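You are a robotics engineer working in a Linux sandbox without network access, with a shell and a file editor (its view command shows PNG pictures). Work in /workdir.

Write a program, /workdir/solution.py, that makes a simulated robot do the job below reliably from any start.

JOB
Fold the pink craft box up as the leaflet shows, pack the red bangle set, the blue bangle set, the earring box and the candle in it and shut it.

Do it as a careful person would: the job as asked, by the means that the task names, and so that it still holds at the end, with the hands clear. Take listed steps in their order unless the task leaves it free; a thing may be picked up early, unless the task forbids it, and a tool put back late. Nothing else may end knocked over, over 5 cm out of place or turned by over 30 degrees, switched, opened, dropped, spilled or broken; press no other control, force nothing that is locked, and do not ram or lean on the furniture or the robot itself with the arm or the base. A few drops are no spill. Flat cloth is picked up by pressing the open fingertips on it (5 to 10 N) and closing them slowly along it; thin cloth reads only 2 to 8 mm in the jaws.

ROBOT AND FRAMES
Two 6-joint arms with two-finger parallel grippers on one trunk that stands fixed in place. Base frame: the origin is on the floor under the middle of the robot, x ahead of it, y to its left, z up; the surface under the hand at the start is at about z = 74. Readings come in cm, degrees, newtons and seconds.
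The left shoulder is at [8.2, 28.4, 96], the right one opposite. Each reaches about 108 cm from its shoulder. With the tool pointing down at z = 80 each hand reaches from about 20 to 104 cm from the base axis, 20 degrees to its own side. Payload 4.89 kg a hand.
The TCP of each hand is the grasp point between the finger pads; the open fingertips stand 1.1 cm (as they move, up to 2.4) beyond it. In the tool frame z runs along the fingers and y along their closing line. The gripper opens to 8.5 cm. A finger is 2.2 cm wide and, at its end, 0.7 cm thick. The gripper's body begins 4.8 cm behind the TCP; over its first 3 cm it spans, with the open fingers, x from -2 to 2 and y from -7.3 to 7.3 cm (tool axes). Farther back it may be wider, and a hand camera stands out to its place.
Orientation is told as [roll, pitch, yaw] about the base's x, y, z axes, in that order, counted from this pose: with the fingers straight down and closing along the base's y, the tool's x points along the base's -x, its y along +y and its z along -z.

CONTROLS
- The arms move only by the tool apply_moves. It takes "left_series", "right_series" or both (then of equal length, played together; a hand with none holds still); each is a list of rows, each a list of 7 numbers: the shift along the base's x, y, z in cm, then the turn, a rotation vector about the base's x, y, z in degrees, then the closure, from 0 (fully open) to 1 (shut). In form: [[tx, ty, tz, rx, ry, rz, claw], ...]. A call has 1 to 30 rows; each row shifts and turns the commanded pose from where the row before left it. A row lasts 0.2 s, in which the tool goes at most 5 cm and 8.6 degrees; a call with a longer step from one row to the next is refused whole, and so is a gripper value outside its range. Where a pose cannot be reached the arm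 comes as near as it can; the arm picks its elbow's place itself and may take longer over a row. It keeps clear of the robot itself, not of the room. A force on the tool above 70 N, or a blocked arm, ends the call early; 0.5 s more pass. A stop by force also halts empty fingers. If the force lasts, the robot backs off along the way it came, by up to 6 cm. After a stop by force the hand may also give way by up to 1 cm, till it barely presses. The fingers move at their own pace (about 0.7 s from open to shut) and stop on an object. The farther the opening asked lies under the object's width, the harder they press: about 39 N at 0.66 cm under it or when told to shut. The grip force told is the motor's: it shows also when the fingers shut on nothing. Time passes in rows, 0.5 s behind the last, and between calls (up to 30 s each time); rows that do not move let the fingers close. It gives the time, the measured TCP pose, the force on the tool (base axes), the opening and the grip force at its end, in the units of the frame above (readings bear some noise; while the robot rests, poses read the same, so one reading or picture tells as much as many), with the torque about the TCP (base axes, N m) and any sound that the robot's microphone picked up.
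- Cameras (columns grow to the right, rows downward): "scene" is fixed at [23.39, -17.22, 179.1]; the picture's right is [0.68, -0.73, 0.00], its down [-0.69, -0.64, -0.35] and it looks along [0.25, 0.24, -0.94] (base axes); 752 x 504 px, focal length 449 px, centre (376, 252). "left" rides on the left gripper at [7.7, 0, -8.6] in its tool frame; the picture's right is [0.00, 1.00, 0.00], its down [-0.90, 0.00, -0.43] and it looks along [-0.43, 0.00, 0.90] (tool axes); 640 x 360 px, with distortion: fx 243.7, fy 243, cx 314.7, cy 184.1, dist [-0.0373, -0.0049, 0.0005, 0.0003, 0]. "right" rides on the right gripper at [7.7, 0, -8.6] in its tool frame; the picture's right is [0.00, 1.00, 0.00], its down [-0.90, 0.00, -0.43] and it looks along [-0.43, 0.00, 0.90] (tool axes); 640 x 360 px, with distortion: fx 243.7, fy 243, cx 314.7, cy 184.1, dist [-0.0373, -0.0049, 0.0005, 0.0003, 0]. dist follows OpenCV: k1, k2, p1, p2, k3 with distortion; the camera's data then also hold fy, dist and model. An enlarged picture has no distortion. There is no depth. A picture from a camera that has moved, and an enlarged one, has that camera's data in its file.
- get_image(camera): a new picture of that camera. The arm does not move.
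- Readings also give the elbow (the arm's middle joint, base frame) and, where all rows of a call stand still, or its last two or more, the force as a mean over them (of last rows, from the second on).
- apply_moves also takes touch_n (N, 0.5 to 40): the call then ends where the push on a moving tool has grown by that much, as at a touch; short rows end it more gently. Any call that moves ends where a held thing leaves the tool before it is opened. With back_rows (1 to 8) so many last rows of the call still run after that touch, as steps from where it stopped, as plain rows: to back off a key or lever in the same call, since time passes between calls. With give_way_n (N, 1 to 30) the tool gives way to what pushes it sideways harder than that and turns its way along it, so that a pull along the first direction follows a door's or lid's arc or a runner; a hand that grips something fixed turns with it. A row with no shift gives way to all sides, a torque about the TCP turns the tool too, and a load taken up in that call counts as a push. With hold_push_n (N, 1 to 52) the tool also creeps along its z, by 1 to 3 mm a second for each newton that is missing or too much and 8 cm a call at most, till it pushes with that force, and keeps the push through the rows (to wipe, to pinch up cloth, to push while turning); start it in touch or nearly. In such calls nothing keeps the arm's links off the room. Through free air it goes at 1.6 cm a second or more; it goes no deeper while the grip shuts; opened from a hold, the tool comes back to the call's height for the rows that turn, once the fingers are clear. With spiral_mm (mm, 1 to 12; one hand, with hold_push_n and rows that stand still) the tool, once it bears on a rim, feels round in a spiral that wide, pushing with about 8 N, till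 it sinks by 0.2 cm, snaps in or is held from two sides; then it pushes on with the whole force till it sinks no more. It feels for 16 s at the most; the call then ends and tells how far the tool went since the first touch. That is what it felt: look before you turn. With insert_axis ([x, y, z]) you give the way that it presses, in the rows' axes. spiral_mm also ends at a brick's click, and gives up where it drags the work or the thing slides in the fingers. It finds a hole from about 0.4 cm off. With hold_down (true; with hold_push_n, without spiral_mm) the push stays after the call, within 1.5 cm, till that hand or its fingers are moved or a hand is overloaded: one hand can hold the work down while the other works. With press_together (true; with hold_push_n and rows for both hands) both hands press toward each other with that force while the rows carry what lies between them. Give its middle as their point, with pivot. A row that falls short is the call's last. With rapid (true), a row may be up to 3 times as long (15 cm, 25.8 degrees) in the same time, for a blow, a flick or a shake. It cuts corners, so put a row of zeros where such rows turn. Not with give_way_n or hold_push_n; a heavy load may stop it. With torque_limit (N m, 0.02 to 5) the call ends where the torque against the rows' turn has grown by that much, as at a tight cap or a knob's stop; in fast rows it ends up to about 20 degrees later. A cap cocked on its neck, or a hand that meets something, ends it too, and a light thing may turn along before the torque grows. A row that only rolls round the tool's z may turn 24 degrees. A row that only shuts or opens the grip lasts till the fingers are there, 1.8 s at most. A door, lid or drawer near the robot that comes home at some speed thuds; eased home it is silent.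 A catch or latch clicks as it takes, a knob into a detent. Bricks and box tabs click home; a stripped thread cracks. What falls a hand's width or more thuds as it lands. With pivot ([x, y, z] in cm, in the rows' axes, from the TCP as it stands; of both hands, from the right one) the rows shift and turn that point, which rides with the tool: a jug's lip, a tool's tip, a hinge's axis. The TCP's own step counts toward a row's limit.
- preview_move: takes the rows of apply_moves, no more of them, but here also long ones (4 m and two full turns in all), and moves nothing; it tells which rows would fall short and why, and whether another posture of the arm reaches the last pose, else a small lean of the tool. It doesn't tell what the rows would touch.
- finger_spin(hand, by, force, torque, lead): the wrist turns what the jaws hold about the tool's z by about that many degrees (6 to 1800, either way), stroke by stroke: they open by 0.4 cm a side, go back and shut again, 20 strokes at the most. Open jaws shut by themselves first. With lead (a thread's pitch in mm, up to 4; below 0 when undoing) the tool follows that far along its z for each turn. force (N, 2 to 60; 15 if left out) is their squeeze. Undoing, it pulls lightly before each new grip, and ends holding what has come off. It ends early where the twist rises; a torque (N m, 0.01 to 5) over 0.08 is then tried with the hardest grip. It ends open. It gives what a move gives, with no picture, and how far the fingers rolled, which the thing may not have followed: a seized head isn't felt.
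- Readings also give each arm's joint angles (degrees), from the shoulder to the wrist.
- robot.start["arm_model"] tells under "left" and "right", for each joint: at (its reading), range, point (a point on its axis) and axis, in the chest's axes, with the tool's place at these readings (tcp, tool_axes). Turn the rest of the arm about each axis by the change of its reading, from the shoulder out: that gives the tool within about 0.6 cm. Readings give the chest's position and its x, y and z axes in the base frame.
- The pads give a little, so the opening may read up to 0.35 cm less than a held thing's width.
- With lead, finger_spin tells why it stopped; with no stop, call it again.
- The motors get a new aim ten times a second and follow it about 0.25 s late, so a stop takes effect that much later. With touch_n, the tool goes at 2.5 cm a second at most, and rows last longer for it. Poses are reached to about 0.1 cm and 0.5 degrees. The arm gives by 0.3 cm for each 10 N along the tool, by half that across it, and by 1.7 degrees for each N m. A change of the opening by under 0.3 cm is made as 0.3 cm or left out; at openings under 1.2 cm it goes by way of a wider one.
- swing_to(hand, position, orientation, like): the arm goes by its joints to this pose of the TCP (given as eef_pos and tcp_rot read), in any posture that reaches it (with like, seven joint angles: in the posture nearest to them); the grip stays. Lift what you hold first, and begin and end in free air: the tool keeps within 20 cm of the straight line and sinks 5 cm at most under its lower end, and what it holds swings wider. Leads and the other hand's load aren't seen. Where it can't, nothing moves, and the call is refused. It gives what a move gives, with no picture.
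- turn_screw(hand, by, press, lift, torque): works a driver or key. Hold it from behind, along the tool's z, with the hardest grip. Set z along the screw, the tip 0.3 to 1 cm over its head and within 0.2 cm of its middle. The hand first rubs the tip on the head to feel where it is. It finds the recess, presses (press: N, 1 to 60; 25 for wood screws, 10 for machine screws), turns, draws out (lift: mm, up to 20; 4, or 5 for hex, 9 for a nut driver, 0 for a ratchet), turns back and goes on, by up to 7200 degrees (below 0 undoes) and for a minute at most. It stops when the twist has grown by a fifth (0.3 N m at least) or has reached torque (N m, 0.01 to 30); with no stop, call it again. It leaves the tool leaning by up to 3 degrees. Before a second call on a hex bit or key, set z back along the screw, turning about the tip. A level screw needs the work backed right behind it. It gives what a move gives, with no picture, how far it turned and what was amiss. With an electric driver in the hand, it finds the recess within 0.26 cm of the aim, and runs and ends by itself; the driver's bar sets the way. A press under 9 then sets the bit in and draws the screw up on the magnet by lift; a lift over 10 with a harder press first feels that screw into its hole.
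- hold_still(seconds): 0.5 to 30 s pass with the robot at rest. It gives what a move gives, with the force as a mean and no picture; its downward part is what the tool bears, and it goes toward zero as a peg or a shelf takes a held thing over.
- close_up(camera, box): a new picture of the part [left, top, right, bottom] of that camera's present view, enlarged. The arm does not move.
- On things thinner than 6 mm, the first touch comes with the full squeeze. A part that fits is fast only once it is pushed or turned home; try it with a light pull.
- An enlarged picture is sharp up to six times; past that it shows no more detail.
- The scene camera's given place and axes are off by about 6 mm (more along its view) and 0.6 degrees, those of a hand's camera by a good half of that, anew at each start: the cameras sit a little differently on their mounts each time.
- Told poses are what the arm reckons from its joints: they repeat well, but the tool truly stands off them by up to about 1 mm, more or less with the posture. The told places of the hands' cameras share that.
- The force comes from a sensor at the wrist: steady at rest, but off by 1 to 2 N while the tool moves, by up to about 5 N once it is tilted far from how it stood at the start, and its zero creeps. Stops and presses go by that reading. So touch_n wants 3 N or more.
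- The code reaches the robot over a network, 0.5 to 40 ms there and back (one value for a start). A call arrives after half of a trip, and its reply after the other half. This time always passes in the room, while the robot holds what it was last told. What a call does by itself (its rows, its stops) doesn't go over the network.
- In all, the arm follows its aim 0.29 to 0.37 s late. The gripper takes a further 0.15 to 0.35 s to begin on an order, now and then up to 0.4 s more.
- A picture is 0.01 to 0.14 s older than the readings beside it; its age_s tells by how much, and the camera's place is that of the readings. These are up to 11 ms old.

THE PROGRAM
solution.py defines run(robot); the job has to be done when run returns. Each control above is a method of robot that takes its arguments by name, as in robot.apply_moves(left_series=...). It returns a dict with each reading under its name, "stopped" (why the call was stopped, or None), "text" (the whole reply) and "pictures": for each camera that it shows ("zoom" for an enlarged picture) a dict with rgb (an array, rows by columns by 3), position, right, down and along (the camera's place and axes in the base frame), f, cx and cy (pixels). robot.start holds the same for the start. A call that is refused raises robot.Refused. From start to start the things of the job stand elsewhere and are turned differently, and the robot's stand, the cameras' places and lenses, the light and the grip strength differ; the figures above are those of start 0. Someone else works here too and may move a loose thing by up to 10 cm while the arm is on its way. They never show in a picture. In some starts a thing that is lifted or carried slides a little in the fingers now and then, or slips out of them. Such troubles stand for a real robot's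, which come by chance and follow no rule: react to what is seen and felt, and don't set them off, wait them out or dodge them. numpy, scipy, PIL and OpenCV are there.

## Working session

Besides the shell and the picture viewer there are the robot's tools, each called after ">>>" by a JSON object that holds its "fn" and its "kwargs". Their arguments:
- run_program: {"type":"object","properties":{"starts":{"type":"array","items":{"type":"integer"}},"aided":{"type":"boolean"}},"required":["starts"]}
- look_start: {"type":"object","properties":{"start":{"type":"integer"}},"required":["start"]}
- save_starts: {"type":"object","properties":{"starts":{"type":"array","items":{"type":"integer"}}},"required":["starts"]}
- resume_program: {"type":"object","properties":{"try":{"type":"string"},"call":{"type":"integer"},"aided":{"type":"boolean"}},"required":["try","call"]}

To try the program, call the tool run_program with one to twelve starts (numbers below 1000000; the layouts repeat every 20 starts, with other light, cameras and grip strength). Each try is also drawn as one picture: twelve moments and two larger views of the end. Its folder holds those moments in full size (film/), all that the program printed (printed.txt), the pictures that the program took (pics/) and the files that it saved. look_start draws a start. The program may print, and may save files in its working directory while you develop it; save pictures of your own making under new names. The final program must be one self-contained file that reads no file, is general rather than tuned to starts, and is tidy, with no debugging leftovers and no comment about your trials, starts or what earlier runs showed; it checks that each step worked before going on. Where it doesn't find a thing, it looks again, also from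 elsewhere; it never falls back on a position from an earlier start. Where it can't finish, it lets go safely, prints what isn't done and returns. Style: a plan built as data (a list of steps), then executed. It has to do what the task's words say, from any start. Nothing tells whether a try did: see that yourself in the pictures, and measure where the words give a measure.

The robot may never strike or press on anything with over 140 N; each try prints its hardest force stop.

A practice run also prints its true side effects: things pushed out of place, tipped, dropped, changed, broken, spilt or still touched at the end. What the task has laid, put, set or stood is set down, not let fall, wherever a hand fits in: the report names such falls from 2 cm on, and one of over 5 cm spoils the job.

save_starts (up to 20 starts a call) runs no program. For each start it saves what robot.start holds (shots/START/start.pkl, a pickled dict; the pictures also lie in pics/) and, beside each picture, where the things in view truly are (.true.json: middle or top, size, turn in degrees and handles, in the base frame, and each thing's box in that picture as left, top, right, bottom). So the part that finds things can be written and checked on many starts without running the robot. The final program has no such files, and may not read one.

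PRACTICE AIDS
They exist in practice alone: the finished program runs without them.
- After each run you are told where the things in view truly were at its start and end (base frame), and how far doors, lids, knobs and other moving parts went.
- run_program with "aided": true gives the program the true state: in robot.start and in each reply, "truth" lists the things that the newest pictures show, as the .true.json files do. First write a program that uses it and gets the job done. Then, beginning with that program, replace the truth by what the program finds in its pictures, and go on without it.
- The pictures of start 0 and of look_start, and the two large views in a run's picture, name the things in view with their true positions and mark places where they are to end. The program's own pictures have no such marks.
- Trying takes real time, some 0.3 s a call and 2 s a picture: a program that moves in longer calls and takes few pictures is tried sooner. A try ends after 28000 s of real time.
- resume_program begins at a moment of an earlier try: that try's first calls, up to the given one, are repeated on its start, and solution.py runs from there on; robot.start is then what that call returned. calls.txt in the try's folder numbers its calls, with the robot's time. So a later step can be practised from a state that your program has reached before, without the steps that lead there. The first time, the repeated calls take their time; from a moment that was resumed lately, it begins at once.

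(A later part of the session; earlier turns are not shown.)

```bash
cd /workdir && wc -l src/*.py && cat src/a_base.py src/b_box.py src/c_arm.py
```

```text
   69 src/a_base.py
  154 src/b_box.py
   96 src/c_arm.py
  212 src/d_see.py
   97 src/e_gift.py
  116 src/f_move.py
  255 src/g_job.py
  440 src/h_fold.py
  178 src/i_pack.py
   95 src/j_plan.py
 1712 total
"""Fold the pink mailer box, pack the four gifts in it and shut it.

Lengths are in cm, angles in degrees. The box frame has its origin on the table under the
middle of the box's floor, u towards the lid, v to the left and z up.
"""
import re
from collections import namedtuple
from contextlib import suppress
from itertools import product

import cv2
import numpy as np
from scipy.optimize import least_squares
from scipy.spatial.transform import Rotation

U, V, Z = np.eye(3)
HANDS = ("left", "right")
SIDE = {"left": 1, "right": -1}
OTHER = {"left": "right", "right": "left"}
TABLE_GUESS = 74.0


class Trouble(Exception):
    """A step did not work out."""


class OutOfReach(Trouble):
    """An arm stopped short of a pose."""


def vec(*values):
    return np.array(values, float)


def norm(v):
    return np.linalg.norm(v, axis=-1)


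def unit(v):
    return v / norm(v)[..., None]


def sin(angle):
    return np.sin(np.radians(angle))


def cos(angle):
    return np.cos(np.radians(angle))


def wrap(angle):
    return (angle + 180) % 360 - 180


def turn(rotvec):
    return Rotation.from_rotvec(rotvec, degrees=True).as_matrix()


def steps(first, last, step):
    """Evenly spaced values from first to last, at most step apart."""
    return np.linspace(first, last, int(np.ceil(abs(last - first) / step - 1e-9)) + 1)


def arc(hinge, out, radius, angle, off=0.0):
    """Point on a panel that lay along `out` and is raised by `angle`; `off` its outer face."""
    along, normal = cos(angle) * out + sin(angle) * Z, sin(angle) * out - cos(angle) * Z
    return hinge + radius * along + off * normal


# ----------------------------------------------------------------------------- the box
# The blank is a tree of flat panels. Each is given by its parent, a point on its crease,
# the way it points from there when flat, and its outline on the flat blank. The floor's angle
# tells how far the box is tipped over its back crease.

CARD = 0.3
Panel = namedtuple("Panel", "parent hinge out outline length normals offsets pink")


def make_panel(parent, hinge, out, outline, creases=(0,)):
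    """`creases` numbers the sides of the outline that are folds rather than cut edges."""
    outline = np.array(outline, float)
    sides = np.roll(outline, -1, 0) - outline
    normals = unit(np.stack([sides[:, 1], -sides[:, 0], 0 * sides[:, 0]], 1))
    normals *= np.sign(((outline - outline.mean(0)) * normals[:, :2]).sum(1))[:, None]
    offsets = (normals[:, :2] * outline).sum(1)
    pink = [k in creases for k in range(len(outline))] + [True, True]
    hinge = vec(*hinge, CARD / 2)
    return Panel(parent, hinge, out, outline, ((outline - hinge[:2]) @ out[:2]).max(),
                 np.vstack([normals, Z, -Z]), np.r_[offsets, CARD, 0], np.array(pink))


def strip(u0, u1, half0, half1=None):
    half1 = half1 or half0
    return [(u0, half0), (u0, -half0), (u1, -half1), (u1, half1)]


def make_blank():
    panels = {
        "floor": make_panel(None, (7.17, 0), -U, strip(-7.17, 7.17, 8.15), (0, 1, 2, 3)),
        "front wall": make_panel("floor", (-7.17, 0), -U, strip(-7.17, -11.72, 8.3), (0, 2)),
        "wall top": make_panel("front wall", (-11.72, 0), -U, strip(-11.72, -12.35, 7.9), (0, 2)),
        "inner wall": make_panel("wall top", (-12.35, 0), -U, strip(-12.35, -16.7, 7.9, 7.6)),
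        "back wall": make_panel("floor", (7.17, 0), U, strip(7.17, 11.66, 8.15), (0, 2)),
        "lid": make_panel("back wall", (11.66, 0), U, strip(11.66, 24.95, 7.7), (0, 1, 2, 3)),
        "flap": make_panel("lid", (24.95, 0), U, strip(24.95, 28.75, 7.3, 6.1))}
    for name, s in SIDE.items():
        def mirror(*points):
            return [(u, s * v) for u, v in points]
        side = name + " side"
        panels[side] = make_panel("floor", (0, s * 8.15), s * V, mirror(
            (-6.85, 8.15), (6.85, 8.15), (6.85, 12.7), (-6.85, 12.7)), (0, 1, 3))
        panels[name + " front ear"] = make_panel(side, (-6.85, s * 8.15), -U, mirror(
            (-6.85, 12.45), (-6.85, 8.45), (-12.65, 8.45), (-12.65, 11.45), (-10.8, 12.45)))
        panels[name + " back ear"] = make_panel(side, (6.85, s * 8.15), U, mirror(
            (6.85, 12.45), (6.85, 8.45), (12.1, 8.45), (12.1, 11.45), (10.2, 12.45)))
        panels[name + " wing"] = make_panel("lid", (18.3, s * 7.7), s * V, mirror(
            (24.3, 7.7), (12.3, 7.7), (12.7, 8.8), (13.5, 9.7), (14.7, 10.6), (16.4, 11.45), (23, 11.45)))
    return panels


PANELS = make_blank()


def outline_points(spacing):
    """Points along all edges of both faces of each panel, with the edges' directions."""
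    found = {}
    for name, panel in PANELS.items():
        rows = []
        for a, b, out in zip(panel.outline, np.roll(panel.outline, -1, 0), panel.normals):
            count = int(norm(b - a) / spacing)
            rows += [(*(a + (b - a) * (k + 0.5) / count), z, *out) for k in range(count) for z in (0, CARD)
                     if count < 5 or 0 < k < count - 1]
        rows = np.array(rows)
        on_tab = (rows[:, 0] < -16.6) & (abs(abs(rows[:, 1]) - 4.5) < 2)
        found[name] = rows[~on_tab]
    return found


def face_points(spacing):
    """Points spread over the middle plane of each panel."""
    found = {}
    for name, panel in PANELS.items():
        low, high = panel.outline.min(0) + 0.3, panel.outline.max(0) - 0.3
        grid = vec(*product(steps(low[0], high[0], spacing), steps(low[1], high[1], spacing), [CARD / 2]))
        found[name] = grid[(grid @ panel.normals.T < panel.offsets).all(1)]
    return found


EDGE_POINTS, FACE_POINTS = outline_points(0.6), face_points(1.5)


class Box:
    """Where the box stands and how far each crease is folded."""

    def __init__(self, x, y, heading, table, angles=None):
        self.x, self.y, self.heading, self.table = x, y, heading, table
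        self.angles = dict(angles or dict.fromkeys(PANELS, 0.0))

    def but(self, angles=(), shift=(0, 0, 0, 0)):
        return Box(*(vec(self.x, self.y, self.heading, self.table) + shift), {**self.angles, **dict(angles)})

    @property
    def origin(self):
        return vec(self.x, self.y, self.table)

    @property
    def axes(self):
        return turn(self.heading * Z)

    def to_base(self, points):
        return np.asarray(points, float) @ self.axes.T + self.origin

    def from_base(self, points):
        return (points - self.origin) @ self.axes

    def poses(self, ways):
        """Hand poses given in the box frame, in the base frame."""
        poses = np.array(ways, float).reshape(-1, 7)
        poses[:, :3] = self.to_base(poses[:, :3])
        poses[:, 3:5] = poses[:, 3:5] @ self.axes[:2, :2].T
        poses[:, 5] += self.heading
        return poses

    def frames(self):
        """For each panel, the turn and shift that take it from the flat blank to its place."""
        folds = turn([np.cross(p.out, Z) * self.angles[name] for name, p in PANELS.items()])
        frames = {None: (self.axes, self.origin)}
        for fold, (name, panel) in zip(folds, PANELS.items()):
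            axes, shift = frames[panel.parent]
            frames[name] = axes @ fold, shift + axes @ (panel.hinge - fold @ panel.hinge)
        del frames[None]
        return frames

    def place(self, points):
        return np.vstack([points[name][:, :3] @ axes.T + shift for name, (axes, shift) in self.frames().items()])

    def balls(self):
        """Small balls on the parts of the box that stand up."""
        points = self.place(FACE_POINTS)
        points = points[points[:, 2] > self.table + 1]
        return np.c_[points, np.full(len(points), 0.4)]

    def cast(self, eye, rays, names=PANELS):
        """For each ray, how far off it meets the card (or inf), and whether that is pink there."""
        depth, pink = np.full(len(rays), np.inf), np.zeros(len(rays), bool)
        frames = self.frames()
        for name in names:
            (axes, shift), panel = frames[name], PANELS[name]
            normals = panel.normals @ axes.T
            slope = normals @ rays.T + 1e-12
            reach = (panel.offsets - normals @ (eye - shift))[:, None] / slope
            entry = np.where(slope < 0, reach, 0)
            near = entry.max(0)
            hit = (near < np.where(slope > 0, reach, np.inf).min(0)) & (near < depth) & (near > 0)
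            depth[hit], pink[hit] = near[hit], panel.pink[entry[:, hit].argmax(0)]
        return depth, pink


def carried_by(name):
    """The panel and all that hang on it."""
    return [name] + [n for child, p in PANELS.items() if p.parent == name for n in carried_by(child)]


# ----------------------------------------------------------------------------- the arms
# A hand's pose is [x, y, z, lean x, lean y, yaw, gap]: the TCP, the way and amount that the
# gripper's body leans, its yaw (0: camera towards -x, closing along y) and its opening.

OPEN = 8.52
PAD, PAD_WIDTH = 0.7, 2.2
SHOULDER = vec(6, 42, 96)
UPPER_ARM, FOREARM, ARM_OFFSET, WRIST_LINK, WRIST_TO_TCP = 42.5, 39.2, 13.4, 10.0, 24.2
SHOULDER_BASE, BASE_RADIUS = vec(3, 45.4, 94.6), 19.8
ROLL_LIMIT = 162


def tip_length(gap):
    """How far the fingertips stand beyond the TCP."""
    return np.sqrt(5.75 ** 2 - (gap / 2 - 0.57) ** 2) - 3.36


def tilt(lean):
    lean = np.asarray(lean, float)
    return turn(np.stack([-lean[..., 1], lean[..., 0], 0 * lean[..., 0]], -1))


def tool_axes(pose):
    return tilt(pose[..., 3:5]) @ turn(pose[..., 5:6] * Z) * vec(-1, 1, -1)


def way(at, lean=(0, 0), gap=0.0, off=(0, 0), yaw=0.0):
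    """The pose that brings the point `off` from the middle of the fingertips to `at`."""
    tcp = np.asarray(at, float) + tilt(lean[:2]) @ vec(-off[0], -off[1], tip_length(gap))
    return vec(*tcp, lean[0], lean[1], yaw, gap)


def posture(hand, poses):
    """Joint places of an arm for the poses, and by how much it is within its range."""
    side, axes = SIDE[hand], tool_axes(poses)
    down = axes[:, :, 2]
    shoulder = SHOULDER * vec(1, side, 1)
    wrist = poses[:, :3] - WRIST_TO_TCP * down
    rel = wrist - shoulder
    swing = np.degrees(np.arctan2(rel[:, 1], rel[:, 0])
                       + side * np.arcsin(np.clip(ARM_OFFSET / norm(rel[:, :2]), 0, 1)))
    ahead = np.stack([cos(swing), sin(swing), 0 * swing], 1)
    inward = side * np.cross(ahead, Z)
    link = side * unit(np.cross(inward, down))
    knee = wrist - WRIST_LINK * link
    end = knee - ARM_OFFSET * inward - shoulder
    span = norm(end)
    rise = np.arctan2(end[:, 2], (end * ahead).sum(1)) + np.arccos(np.clip(
        (UPPER_ARM ** 2 + span ** 2 - FOREARM ** 2) / (2 * UPPER_ARM * span), -1, 1))
    elbow = shoulder + UPPER_ARM * (np.cos(rise)[:, None] * ahead + np.sin(rise)[:, None] * Z)
    across = axes[:, :, 0]
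    roll = np.degrees(np.arctan2((np.cross(link, across) * down).sum(1), -(link * across).sum(1)))
    roll = poses[:, 5] - swing + wrap(roll - poses[:, 5] + swing)
    from_base = norm(end + shoulder - 2 * inward - SHOULDER_BASE * vec(1, side, 1)) - BASE_RADIUS
    spare = np.min([UPPER_ARM + FOREARM - 1 - span, (ROLL_LIMIT - abs(roll)) / 3, from_base], 0)
    return dict(shoulder=shoulder + 0 * wrist, elbow=elbow, end=end + shoulder, knee=knee, wrist=wrist,
                inward=inward, link=link, axes=axes, swing=swing, from_base=from_base, spare=spare)


def hand_balls(poses):
    """Balls (x, y, z, radius) that cover the gripper; the first four are the finger pads."""
    half, tip = poses[:, 6] / 2, tip_length(poses[:, 6])
    balls = [(0, s * (half + out), tip - back, r)
             for out, back, r in ((0.35, 0.8, 1.0), (0.5, 2.7, 1.2)) for s in (1, -1)]
    for s in (1, -1):
        balls += [(0, s * (half + 1.5), tip - 5.0, 1.7), (0, s * (0.6 * half + 3.0), tip - 7.2, 1.9),
                  (0, s * (0.25 * half + 4.4), tip - 9.3, 2.0), (0, s * (0.5 * half + 0.5), tip - 7.0, 2.0)]
    balls += [(0, 0, -7.5, 3.4), (0, 0, -10.5, 4.2), (0, 0, -14, 4.2), (0, 0, -17.5, 4.2),
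              (8.2, 0, -9.6, 2.9), (5.5, 0, -12, 2.2), (-4.2, 0, -11.5, 2.7)]
    local = np.stack([np.stack(np.broadcast_arrays(*ball, half)[:4], 1) for ball in balls], 1)
    local[..., :3] = poses[:, None, :3] + local[..., :3] @ tool_axes(poses).transpose(0, 2, 1)
    return local


def arm_balls(hand, poses):
    """Balls that cover the gripper and the arm."""
    p = posture(hand, poses)
    inward, down = p["inward"], p["axes"][:, :, 2]
    tubes = [(p["wrist"] + 3 * down, p["wrist"] - 3 * down, 4.4, 3),
             (p["knee"] + 5 * p["link"], p["knee"] - 3 * p["link"], 4.4, 3),
             (p["end"] + 8 * inward, p["end"] - 2 * inward, 4.4, 4),
             (p["end"], p["elbow"], 4.9, 10),
             (p["elbow"] + 16 * inward, p["elbow"] + 2 * inward, 6.5, 4),
             (p["elbow"] + 13.8 * inward, p["shoulder"] + 13.8 * inward, 6.3, 9)]
    balls = [np.c_[a + (b - a) * t, np.full(len(poses), r)] for a, b, r, n in tubes for t in np.linspace(0, 1, n)]
    return np.concatenate([hand_balls(poses), np.stack(balls, 1)], 1)


def room(balls, others):
    """For each set of balls, its least distance from the other balls."""
    a, b = balls.reshape(-1, 4).astype(np.float32), others.reshape(-1, 4).astype(np.float32)
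    square = (a[:, :3] ** 2).sum(1)[:, None] + (b[:, :3] ** 2).sum(1) - 2 * a[:, :3] @ b[:, :3].T
    distance = (np.sqrt(np.maximum(square, 0)) - b[:, 3]).min(1, initial=99) - a[:, 3]
    return distance.reshape(len(balls), -1).min(1)
```

```bash
cd /workdir && cat src/h_fold.py
```

```text
# ----------------------------------------------------------------------------- folding
# One hand pins the card to the table. The other pries a panel up by its cut edge with the
# rubber of one finger, then folds it over with shut fingers. A crease springs back by about
# half, so each is folded far beyond the angle it is to keep.

ALONG_V, ALONG_U = (0, 180), (90, -90)
HOVER = 6.5
FRONT_CREASE, BACK_CREASE = vec(-7.17, 0, CARD / 2), vec(7.17, 0, CARD / 2)
ROLL_CREASE, INNER_LENGTH = vec(-12, 0, CARD / 2), 4.65
FRONT_WALL_AT, LID_LENGTH = -6.85, 13.29


def pin_options(spots, leans=(20, 30), bearings=steps(0, 315, 45)):
    """Shut fingers over any of the spots, leaning towards any of the bearings."""
    paths, costs = [], []
    for (rank, spot), lean, towards in product(enumerate(spots), leans, bearings):
        low = way((*spot, CARD + 0.35 + 1.2 * sin(lean)), lean * vec(cos(towards), sin(towards)))
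        paths.append([raised(low, HOVER - 1), low])
        costs.append(0.4 * rank + lean / 30 + abs(sin(2 * towards)) / 3)
    return options(paths, ALONG_V + ALONG_U, costs)


def pin(hand, push, give=1.5):
    """Hold the card down at the hand's chosen spot, where it may give by so much."""
    hand.go(hand.path[:2], 1.2)
    lowest = hand.tip()[2] - give
    for _ in range(3):
        hand.shift(0 * Z, still=5, hold_push_n=push, hold_down=True, insert_axis=[0, 0, -1])
        if hand.force()[2] > 0.75 * push or hand.tip()[2] < lowest:
            break
    if hand.force()[2] < 0.5 * push or hand.tip()[2] < lowest:
        raise Trouble("the card is not held down")


def pry_way(hinge, out, radius, angle):
    return way(arc(hinge, out, radius, angle), 4.5 * out, 6, 3 * out)


def pry_ways(hinge, out, length, top):
    low = pry_way(hinge * (1, 1, 0), out, length + 0.8, 0)
    return [raised(low, HOVER), low] + [pry_way(hinge, out, length, a) for a in steps(0, top, 30)]


def pry(hand, hinge, out, length, top):
    """Press the outer finger on the panel's edge and swing it up by `top`, unless it is up already."""
    hover, low = pry_ways(hinge, out, length, top)[:2]
    hand.go([hover, raised(low, 0.6)])
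    free = hand.force()
    hand.go([raised(low, -0.5)], 0.15, touch_n=3)
    felt = hand.tip(3 * out)[2]
    if felt > CARD:
        raise Trouble("the finger does not get down beside the card")
    hinge, radius = vec(*hinge[:2], felt - 0.03), length - 0.5
    if felt < -0.13:  # the table ends under the finger
        hinge[2] = -0.03
        hand.go([raised(low, 0.2), pry_way(hinge + 0.1 * Z, out, length + 0.2, 0)], 0.4)
    for _ in range(4):
        hand.go([pry_way(hinge, out, radius, 0)], 0.4, still=1)
        push = (hand.force() - free) @ out
        if push > 11:
            break
        radius -= (13 - push) / 20
    else:
        hand.go([low, hover], 1.0)
        return
    crept = (hand.tip(3 * out) - hinge) @ out - length
    hand.job.nudge_box(crept * out)
    hand.go([pry_way(hinge, out, radius - crept, a) for a in steps(5, top, 5)]
            + [pry_way(hinge, out, length + 1.2, top - 10)], 0.6)


def fold_ways(hinge, out, length, top, lean):
    """Shut fingers come under a pried panel and fold it to `top`. Returns the ways there and back."""
    there = [arc(hinge, out, length + 1.5, 0) + 3.5 * Z, arc(hinge, out, length + 0.6, 0) + 0.35 * Z]
    for angle in steps(15, top, 7.5):
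        point = arc(hinge, out, length, angle, 0.15) - 1.1 * min(1, angle / 30) * Z
        there.append(point if angle < 90 else arc(hinge, out, length - 1.1, angle, 0.15))
    back = [arc(hinge, out, length - 1.1, angle, 0.15) for angle in steps(top, top / 2, 12)]
    back += [arc(hinge, out, length - 1.1, top / 2, 1.5) + height * Z for height in (0, 5)]
    return [[way(np.maximum(point, (-99, -99, 0.4)), lean * out, 0, -0.7 * out) for point in points]
            for points in (there, back)]


def clear_spot(job, hinges, out, length):
    """Of these points on a crease, the first at whose edge the gifts leave room for a finger."""
    poses = job.box.poses([pry_ways(hinge, out, length, 0)[1] for hinge in hinges])
    poses[:, 5] += 90 * abs(out[0])
    return hinges[np.minimum(room(hand_balls(poses), job.gift_balls()), 1.0).argmax()]


def crease(job, name, top, rests, shifts, pins, push):
    """Fold a flat panel so that it rests within the angles `rests`."""
    panel = PANELS[name]
    out, across = panel.out, abs(np.cross(panel.out, Z))
    hinge = clear_spot(job, [panel.hinge + shift * across for shift in shifts], out, panel.length)
    spots = [(hinge - depth * out)[:2] for depth in pins]
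    folds = [fold_ways(hinge, out, panel.length, top, lean) for lean in (15, 8)]
    paths = [pry_ways(hinge, out, panel.length, 60) + there[::2] + back[-2:] for there, back in folds]
    worker, holder = job.take_places(options(paths, ALONG_U if out[0] else ALONG_V, (0, 0.5)), pin_options(spots),
                                     states=[{name: 90}, {name: 135}, {name: top}])
    there, back = folds[worker.choice % len(folds)]
    pin(holder, push)
    if job.box.angles[name] < 40:
        pry(worker, hinge, out, panel.length, 60)
        job.box.angles[name] = 28.0
    worker.go(there[:1], still=2)
    worker.go(there[1:], 0.8, still=3)
    worker.go(back, 1.5)
    job.box.angles[name] = top * 0.54
    holder.rise(HOVER + 2)
    angle = job.look(name)[0]
    if not rests[0] <= angle <= rests[1]:
        raise Trouble(f"the {name} rests at {angle:.0f} degrees")


def fold_side(job, side):
    crease(job, side + " side", 145, (62, 100), (0, 2, -2, 3.5, -3.5), (11, 9.5, 12.5), 32)


def fold_wing(job, side):
    lay_lid_down(job)
    crease(job, side + " wing", 175, (86, 110), (1.2, 0, 2.4, 3.4, -0.6), (10.7, 9.2, 12), 38)


def fold_flap(job):
    lay_lid_down(job)
    crease(job, "flap", 112, (42, 75), (0, 2, -2), (11.4, 9.5, 15), 34)


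def ear_ways(end, side, wall, top, lean):
    """Shut fingers swing an ear in; `end` is -1 at the front and 1 at the back."""
    up, inward = vec(0, side * cos(wall), sin(wall)), vec(0, -side * sin(wall), cos(wall))
    hinge = vec(end * 6.85, side * 8.15, CARD / 2) + 1.3 * up

    def at(angle, away=0.0):
        along, behind = cos(angle) * end * U + sin(angle) * inward, sin(angle) * end * U - cos(angle) * inward
        thickness = 1.1 * abs(sin(angle)) + 0.75 * abs(cos(angle))
        return way(hinge + 4.3 * along + (0.15 + thickness + away) * behind, lean * side * V)

    beside = at(-8, 1 + 3 * sin(90 - wall - lean))
    back = [at(angle) for angle in steps(top, 70, 15)]
    return ([raised(beside, 6), beside] + [at(angle) for angle in steps(0, top, 10)] + 4 * [at(top)]
            + back + [raised(back[-1], 5.5)])


def fold_ears(job, side):
    """Fold a side's ears in; that drags the side outwards, so it is pushed upright again."""
    s, wall = SIDE[side], side + " side"
    ears = {f"{side} front ear": (-1, 160), f"{side} back ear": (1, 168)}
    upright = [way((0, s * v, z), 15 * s * V) for v, z in ((12, 8), (12, 3.2), (8.85, 3.2), (11.5, 3.2), (11.5, 8))]
    leans = (90 - job.box.angles[wall]) * vec(1, 0.5, 0)
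    paths = [[w for end, top in ears.values() for w in ear_ways(end, s, job.box.angles[wall], top, lean)[::4]]
             + upright[:3] for lean in leans]
    worker, holder = job.take_places(options(paths, ALONG_V, (0, 0.7, 1.4)), pin_options([(0, -s * 3), (0, -s * 4.5)]),
                                     states=[dict.fromkeys(ears, angle) for angle in (90, 130)])
    pin(holder, 34)
    for name, (end, top) in ears.items():
        if job.box.angles[name] < 76:
            ways = ear_ways(end, s, job.box.angles[wall], top, leans[worker.choice % len(leans)])
            worker.go(ways[:1], 3)
            worker.go(ways[1:], 1.5)
            job.box.angles[name] = top * 0.51
    worker.go(upright[:2], 3)
    worker.go(upright[2:], 1.0)
    holder.rise(HOVER + 2)
    if min(job.look(*ears)) < 72 or job.box.angles[wall] < 60:
        raise Trouble(f"the {side} ears do not stand square")


def move_box(job, distance, tip=0.0):
    """Take the box by a side wall, slide it along u and rock it till its floor stands at `tip`."""
    first = job.box.angles["floor"]

    def on_wall(side, share):
        out, wall, floor = SIDE[side] * V, job.box.angles[side + " side"], first + (tip - first) * share
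        point = arc(PANELS[side + " side"].hinge - BACK_CREASE, out, 2.5, wall) @ turn(floor * V).T
        return way(point + BACK_CREASE + share * distance * U, (90 - wall) * out + (floor - (first + tip) / 2) * U, 2.6)

    paths = [[drawn_back(on_wall(side, 0), 5.5), on_wall(side, 0), raised(on_wall(side, 1), abs(tip - first) / 7)]
             for side in HANDS]
    hand, = job.take_places(options(paths, ALONG_V))
    side = HANDS[hand.choice % len(HANDS)]
    hand.go(hand.path[:2])
    if hand.grip(0) < 0.12:
        raise Trouble("the side is not between the fingers")
    hand.go([np.r_[on_wall(side, share)[:6], 0] for share in steps(0, 1, 0.125)], 0.8, still=1)
    job.nudge_box(distance * U)
    job.box.angles["floor"] = tip
    hand.grip(2.6)
    hand.go([drawn_back(on_wall(side, 1), 5.5)])
    if abs(job.look("floor")[0] - tip) > 10:
        raise Trouble("the box does not rest as it should")


def free_front(job, ways):
    """Slide the box back where the robot's beam or shoulders leave no room for these ways of a hand."""
    def free(distance):
        poses = job.box.poses(vec(*ways) + distance * np.eye(7)[0])
        return min(job.clearances("left", poses, NOTHING)[:, 1].min(),
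                   *(posture(hand, poses)["from_base"].min() - 1 for hand in HANDS))

    if free(0) < 0.3:
        move_box(job, next((distance for distance in steps(0.5, 12, 0.5) if free(distance) > 1), 12))


def free_front_edge(job):
    free_front(job, [pry_way(ROLL_CREASE + v * V, -U, INNER_LENGTH + 1.2, 0) + 90 * np.eye(7)[5] for v in (2, -2)])


def free_back(job):
    """Draw the box forward, so that the hands have room between its flap and the leaflet."""
    def missing():
        flat = job.box.but({"floor": job.box.angles["back wall"]})
        reach = (flat.place(EDGE_POINTS)[:, :2] @ job.fence[:, :2].T).max(0)
        return 4 - ((job.fence[:, 2] - reach) / (job.fence[:, :2] @ job.box.axes[:2, 0])).min()

    if missing() > 1.2:
        move_box(job, -min(missing(), 12), job.box.angles["floor"])
    if missing() > 1.2:
        raise Trouble("the box did not slide forward")


def front_pins():
    return pin_options([(3, 0), (4.5, 0), (3, 2), (3, -2), (6, 0)], (22, 30, 38), steps(-90, 90, 30))


def raise_front(job):
    """Pry the inner wall up, take it and raise the front wall with it."""
    free_front_edge(job)
    hinge = clear_spot(job, [ROLL_CREASE + shift * V for shift in (0, 1.4, -1.4)], -U, INNER_LENGTH)
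    aside = hinge[1] * V
    taking = [way(vec(-17.6, hinge[1], z), -4.5 * U, 6, -3 * U) for z in (3.5, 0.45)]
    for angle in steps(15, 87, 6):
        gap = np.interp(angle, (40, 87), (6, 1.6))
        point = arc(hinge, -U, INNER_LENGTH, angle, 0.15) - np.interp(angle, (55, 87), (1.6, 2.1)) * Z
        taking.append(way(np.maximum(point, (-99, -99, 0.45)), -np.interp(angle, (60, 87), (4.5, 0)) * U, gap, -gap / 2 * U))
    taking.append(np.r_[way(vec(-12.1, 0, 2.7) + aside)[:6], 1.6])
    carrying = []
    for angle in steps(0, 90, 6):
        inner, link = np.interp(angle, (60, 90), (90, 110)), np.interp(angle, (0, 60, 90), (65, 92, 115))
        crest = arc(arc(FRONT_CREASE + aside, -U, 4.55, angle), -U, 0.63, link)
        carrying.append(way(arc(crest, -U, 2.1, inner), (inner - 90) * U))
    works = options([pry_ways(hinge, -U, INNER_LENGTH, 60) + taking[::4] + carrying[::3]
                     + [raised(carrying[9], 5)]], ALONG_U)
    worker, holder = job.take_places(works, front_pins())
    pin(holder, 34)
    pry(worker, hinge, -U, INNER_LENGTH, 78)
    worker.go(taking, 1.5)
    if worker.grip(0) < 0.12:
        raise Trouble("the inner wall is not between the fingers")
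    worker.go(carrying + carrying[:7:-2])
    worker.grip(3.8)
    worker.rise(5)
    job.box.angles.update({"front wall": 42.0, "wall top": 8.0, "inner wall": 26.0})
    holder.rise(HOVER + 2)
    if job.look("front wall")[0] < 28:
        raise Trouble("the front wall does not stand up")


def rolling_ways(v, slant, rim):
    """The far finger pushes the inner wall over and down while the near one backs the front wall.

    Returns the ways for rolling, closing in and squeezing, at `v` and leaning that way by `slant`;
    `rim` is where the inner wall's edge stands.
    """
    before = min(rim[0] - 1.2, -12)
    keys = vec((before, 11, -15, 5.2), (before, np.clip(rim[2] - 1.2, 4.5, 6.7), -20, 5.2), (-11, 6.7, -24, 5.2),
               (-8, 6.8, -32, 5.2), (-4.2, 6.7, -32, 5.2), (-3.7, 6, -28, 4), (-3.6, 5.2, -22, 3.9), (-3.7, 4, -12, 3.8))
    rolling = [way((u, v, z), (lean, slant), gap, (gap + PAD) / 2 * U) for u, z, lean, gap in keys]
    closing = [way((-7.32 - 2.6 * max(sin(lean), 0), v, z), (lean, slant), gap, -gap / 2 * U)
               for z, lean, gap in ((2.6, -8, 3.2), (2, -4, 2.4), (2.1, 3, 2.3), (2.1, 8, 2.2))]
    squeezing = [np.r_[way((u, v, z), (lean, slant))[:6], 0.3]
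                 for u, z, lean in ((-7.03, 2.1, 8), (FRONT_WALL_AT, 2, 0))]
    return rolling, closing, squeezing


def press_tabs(job, worker, presser, squeezing):
    """The pinch keeps the tabs over their slots and drags them down while the presser bears on the wall."""
    def clicked():
        return job.rig.heard.count("click") > 1

    for _ in range(3):
        pin(presser, 46)
        for _ in range(4):
            if not clicked():
                worker.shift(-0.4 * Z, 0.2, still=2)
        worker.grip(1.5)
        presser.rise(3)
        if clicked():
            return True
        worker.go([np.r_[squeezing[:6], 1.5], squeezing], still=5)
    return False


def lock_front(job):
    """Roll the inner wall down over the front ears and press till its tabs click into their slots.

    The second hand first holds the sides upright by the back ears, then presses on the wall.
    """
    axes, shift = job.box.frames()["inner wall"]
    rim = job.box.from_base(axes @ vec(-16.7, 0, 0) + shift)
    places = vec((3, 10), (-3, -10), (4, 0), (-4, 0))
    works = options([np.vstack(rolling_ways(*place, rim)) for place in places], ALONG_U, (0, 0, 1, 1))
    leans = vec(8, 16, 24)
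    holds = options([[way((6.9, 0, z), lean * U, OPEN) for z in (9.5, 4.7)] for lean in leans], ALONG_V, leans / 16)
    slants = [(s * v, lean * vec(cos(towards), s * sin(towards)), lean / 25 + cos(towards))
              for s, v, lean, towards in product((1, -1), (4.5, 6), (18, 25, 32), (90, 60, 30))]
    presses = options([[way((-6.6, v, z), lean) for z in (8, 5.8)] for v, lean, _ in slants],
                      ALONG_U + ALONG_V, [cost for _, _, cost in slants])
    free_front(job, works.paths[:2, 1])
    worker, helper = job.take_places(works, holds, later=presses, both_touch=True)
    rolling, closing, squeezing = rolling_ways(*places[worker.choice % len(places)], rim)
    pin(helper, 18, give=3)
    if rim[2] > 2:
        worker.go(rolling[:2])
        worker.go(rolling[2:5], 1.0, still=1)
        worker.go(rolling[5:], 0.35)
    else:
        worker.go([raised(closing[0], 8), raised(closing[0], 3)])
    job.box.angles.update({"front wall": 90.0, "wall top": 70.0, "inner wall": 110.0})
    worker.go(closing, 0.3, still=2)
    worker.go(squeezing[:1], 0.3, still=5)
    worker.go(np.linspace(*squeezing, 5), still=2)
    if job.rig.measured(worker.name)[6] > 1.5:
        raise Trouble("the inner wall does not come down")
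    helper.rise(HOVER + 1)
    helper = job.join(helper.name, presses)
    clicked = press_tabs(job, worker, helper, squeezing[1])
    helper.rise(4)
    worker.grip(2.5)
    worker.rise(8)
    square = dict.fromkeys(["front wall", "wall top", "inner wall", *carried_by("left side")[:2],
                            *carried_by("right side")[:2]], 90.0)
    job.box.angles.update(square)
    if job.look("front wall")[0] < 80 or not clicked:
        raise Trouble("the tabs did not click home")
    job.locked = square


def lid_frame(back, lid):
    """The lid's crease, the way the lid points and its outer normal."""
    along, normal = arc(0, U, 1, back + lid), arc(0, U, 0, back + lid, 1)
    return arc(BACK_CREASE, U, 4.49, back), along, normal


def fold_back(job):
    """With the lid held down, roll the box onto its back wall. It springs half back and stays tipped."""
    def at(floor, away=0.0):
        return way(arc(BACK_CREASE, -U, 14.49 + away, floor, -2.15), np.interp(floor, (0, 90), (-5, -15)) * U, 6, -3 * U)

    free_back(job)
    first = job.box.angles["floor"]
    rolling = [at(floor, -0.55) for floor in steps(first, 92, 4)]
    returning = [at(floor, np.interp(floor, (40, 55, 90), (2, -0.2, -0.4))) for floor in steps(88, 40, 4)]
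    returning.append(raised(returning[-1], 3))
    works = options([[raised(at(first, 1), 5), at(first, 1)] + rolling[::3] + returning[::4] + returning[-1:]], ALONG_U)
    worker, holder = job.take_places(works, pin_options([(19, 0), (21, 0), (17, 0)], (20, 30, 38)),
                                     states=[{"floor": a, "back wall": a} for a in (45, 90)])
    pin(holder, 36)
    worker.go([raised(at(first, 1), 5), at(first, 1)])
    worker.go(rolling[:1], 0.3, still=1)
    worker.go(rolling[1:], 1.0, still=3)
    worker.go(returning, 1.5)
    job.box.angles.update({"floor": 42.0, "back wall": 42.0})
    holder.rise(HOVER + 2)
    job.look("floor")
    if job.box.angles["back wall"] < 32:
        raise Trouble("the back wall does not stay up")


def lay_lid_down(job):
    free_back(job)
    if job.box.angles["back wall"] - job.box.angles["floor"] > 12:
        move_box(job, 0, job.box.angles["back wall"])


def set_upright(job):
    if job.box.angles["floor"] > 10:
        move_box(job, 0)
    job.locked["floor"] = 0.0


def pushing_way(back, lid, reach, lean, away=0.0):
    """The back of the shut fingers on the lid, `reach` from its crease; on its far edge while it slopes."""
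    crease_at, along, normal = lid_frame(back, lid)
    point = crease_at + reach * along + (0.15 + away) * normal
    if back + lid < 85:
        point = crease_at + LID_LENGTH * along + (0.55 + away) * U - 2.3 * vec(sin(lean), 0, cos(lean))
    return way(point, lean * U, 0, -0.7 * U)


def pushing_ways(*keys):
    return [pushing_way(*key) for a, b in zip(keys, keys[1:]) for key in np.linspace(a, b, 7)[1:]]


def stopping_way(u, z):
    return way((u, 0, z), -20 * U, OPEN, 1.1 * U)


def tucking_way(lid, flap):
    crease_at, along, _ = lid_frame(90, lid)
    return stopping_way(*arc(crease_at + LID_LENGTH * along, U, 2, 90 + lid + flap, 0.15)[::2])


def shut_lid(job):
    """One hand swings the lid over, pushing low down so that the back wall stands before the wings go in.

    The other hand stops the box and tucks the flap in.
    """
    first, upright = (min(job.box.angles["back wall"], 36), 0, 11, 15), (72, 22, 10.5, 30)
    behind = pushing_way(*first, 1.5)
    raising = [raised(behind, 7), behind] + pushing_ways(first, upright)
    swinging = pushing_ways(upright, (78, 18, 2.2, 32), (88, 40, 2.2, 28), (88, 55, 3.5, 28), (88, 70, 5.5, 28))
    closing = pushing_ways((88, 82.5, 5.5, 19.5), (88, 88, 5.5, 15), (88, 94, 5.5, 12))
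    stopping = [stopping_way(-8.5, 9), stopping_way(-8.3, 3.6), stopping_way(-7.45, 3.6)]
    free_front(job, stopping + [stopping_way(-9.6, 4.6)])
    pusher, stopper = job.take_places(options([raising + swinging[::3] + closing[5::6]], ALONG_U),
                                      options([stopping + [tucking_way(70, 102)]], [0]), both_touch=True, card=NOTHING)
    stopper.go(stopping, 1.5)
    job.box.angles["lid"] = 35.0
    try:
        pusher.go(raising, 1.5)
        if pusher.go(swinging, 0.5, touch_n=32):
            raise Trouble("the wings catch on the box")
        stopper.go([stopping_way(-9.6, 4.6), stopping_way(-9.4, 8.4)] + [tucking_way(67, a) for a in (65, 80, 90, 102)], 0.6)
        lids = (70, 73, 76, 78.5)
        job.rig.play({stopper.name: stopper.poses([tucking_way(lid, 102) for lid in lids]),
                      pusher.name: pusher.poses([pushing_way(88, lid + 4, 5.5, 98 - lid) for lid in lids])}, 0.4)
        stopper.go([stopping_way(-9, 5.6)] + stopping[1:], 0.6)
        pusher.go(closing, 0.3, still=2)
        job.box.angles.update({"back wall": 88.0, "lid": 93.0, "flap": 87.0})
    finally:
        pusher.go([pushing_way(88, 70, 5.5, 20), pushing_way(80, 35, 9, 25)] + raising[:0:-2] + raising[:1], 2.5)
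    stopper.shift(-1.2 * U)
    stopper.rise(10)
    job.look("lid")
    if job.box.angles["back wall"] + job.box.angles["lid"] < 176:
        raise Trouble("the lid does not stay shut")
```

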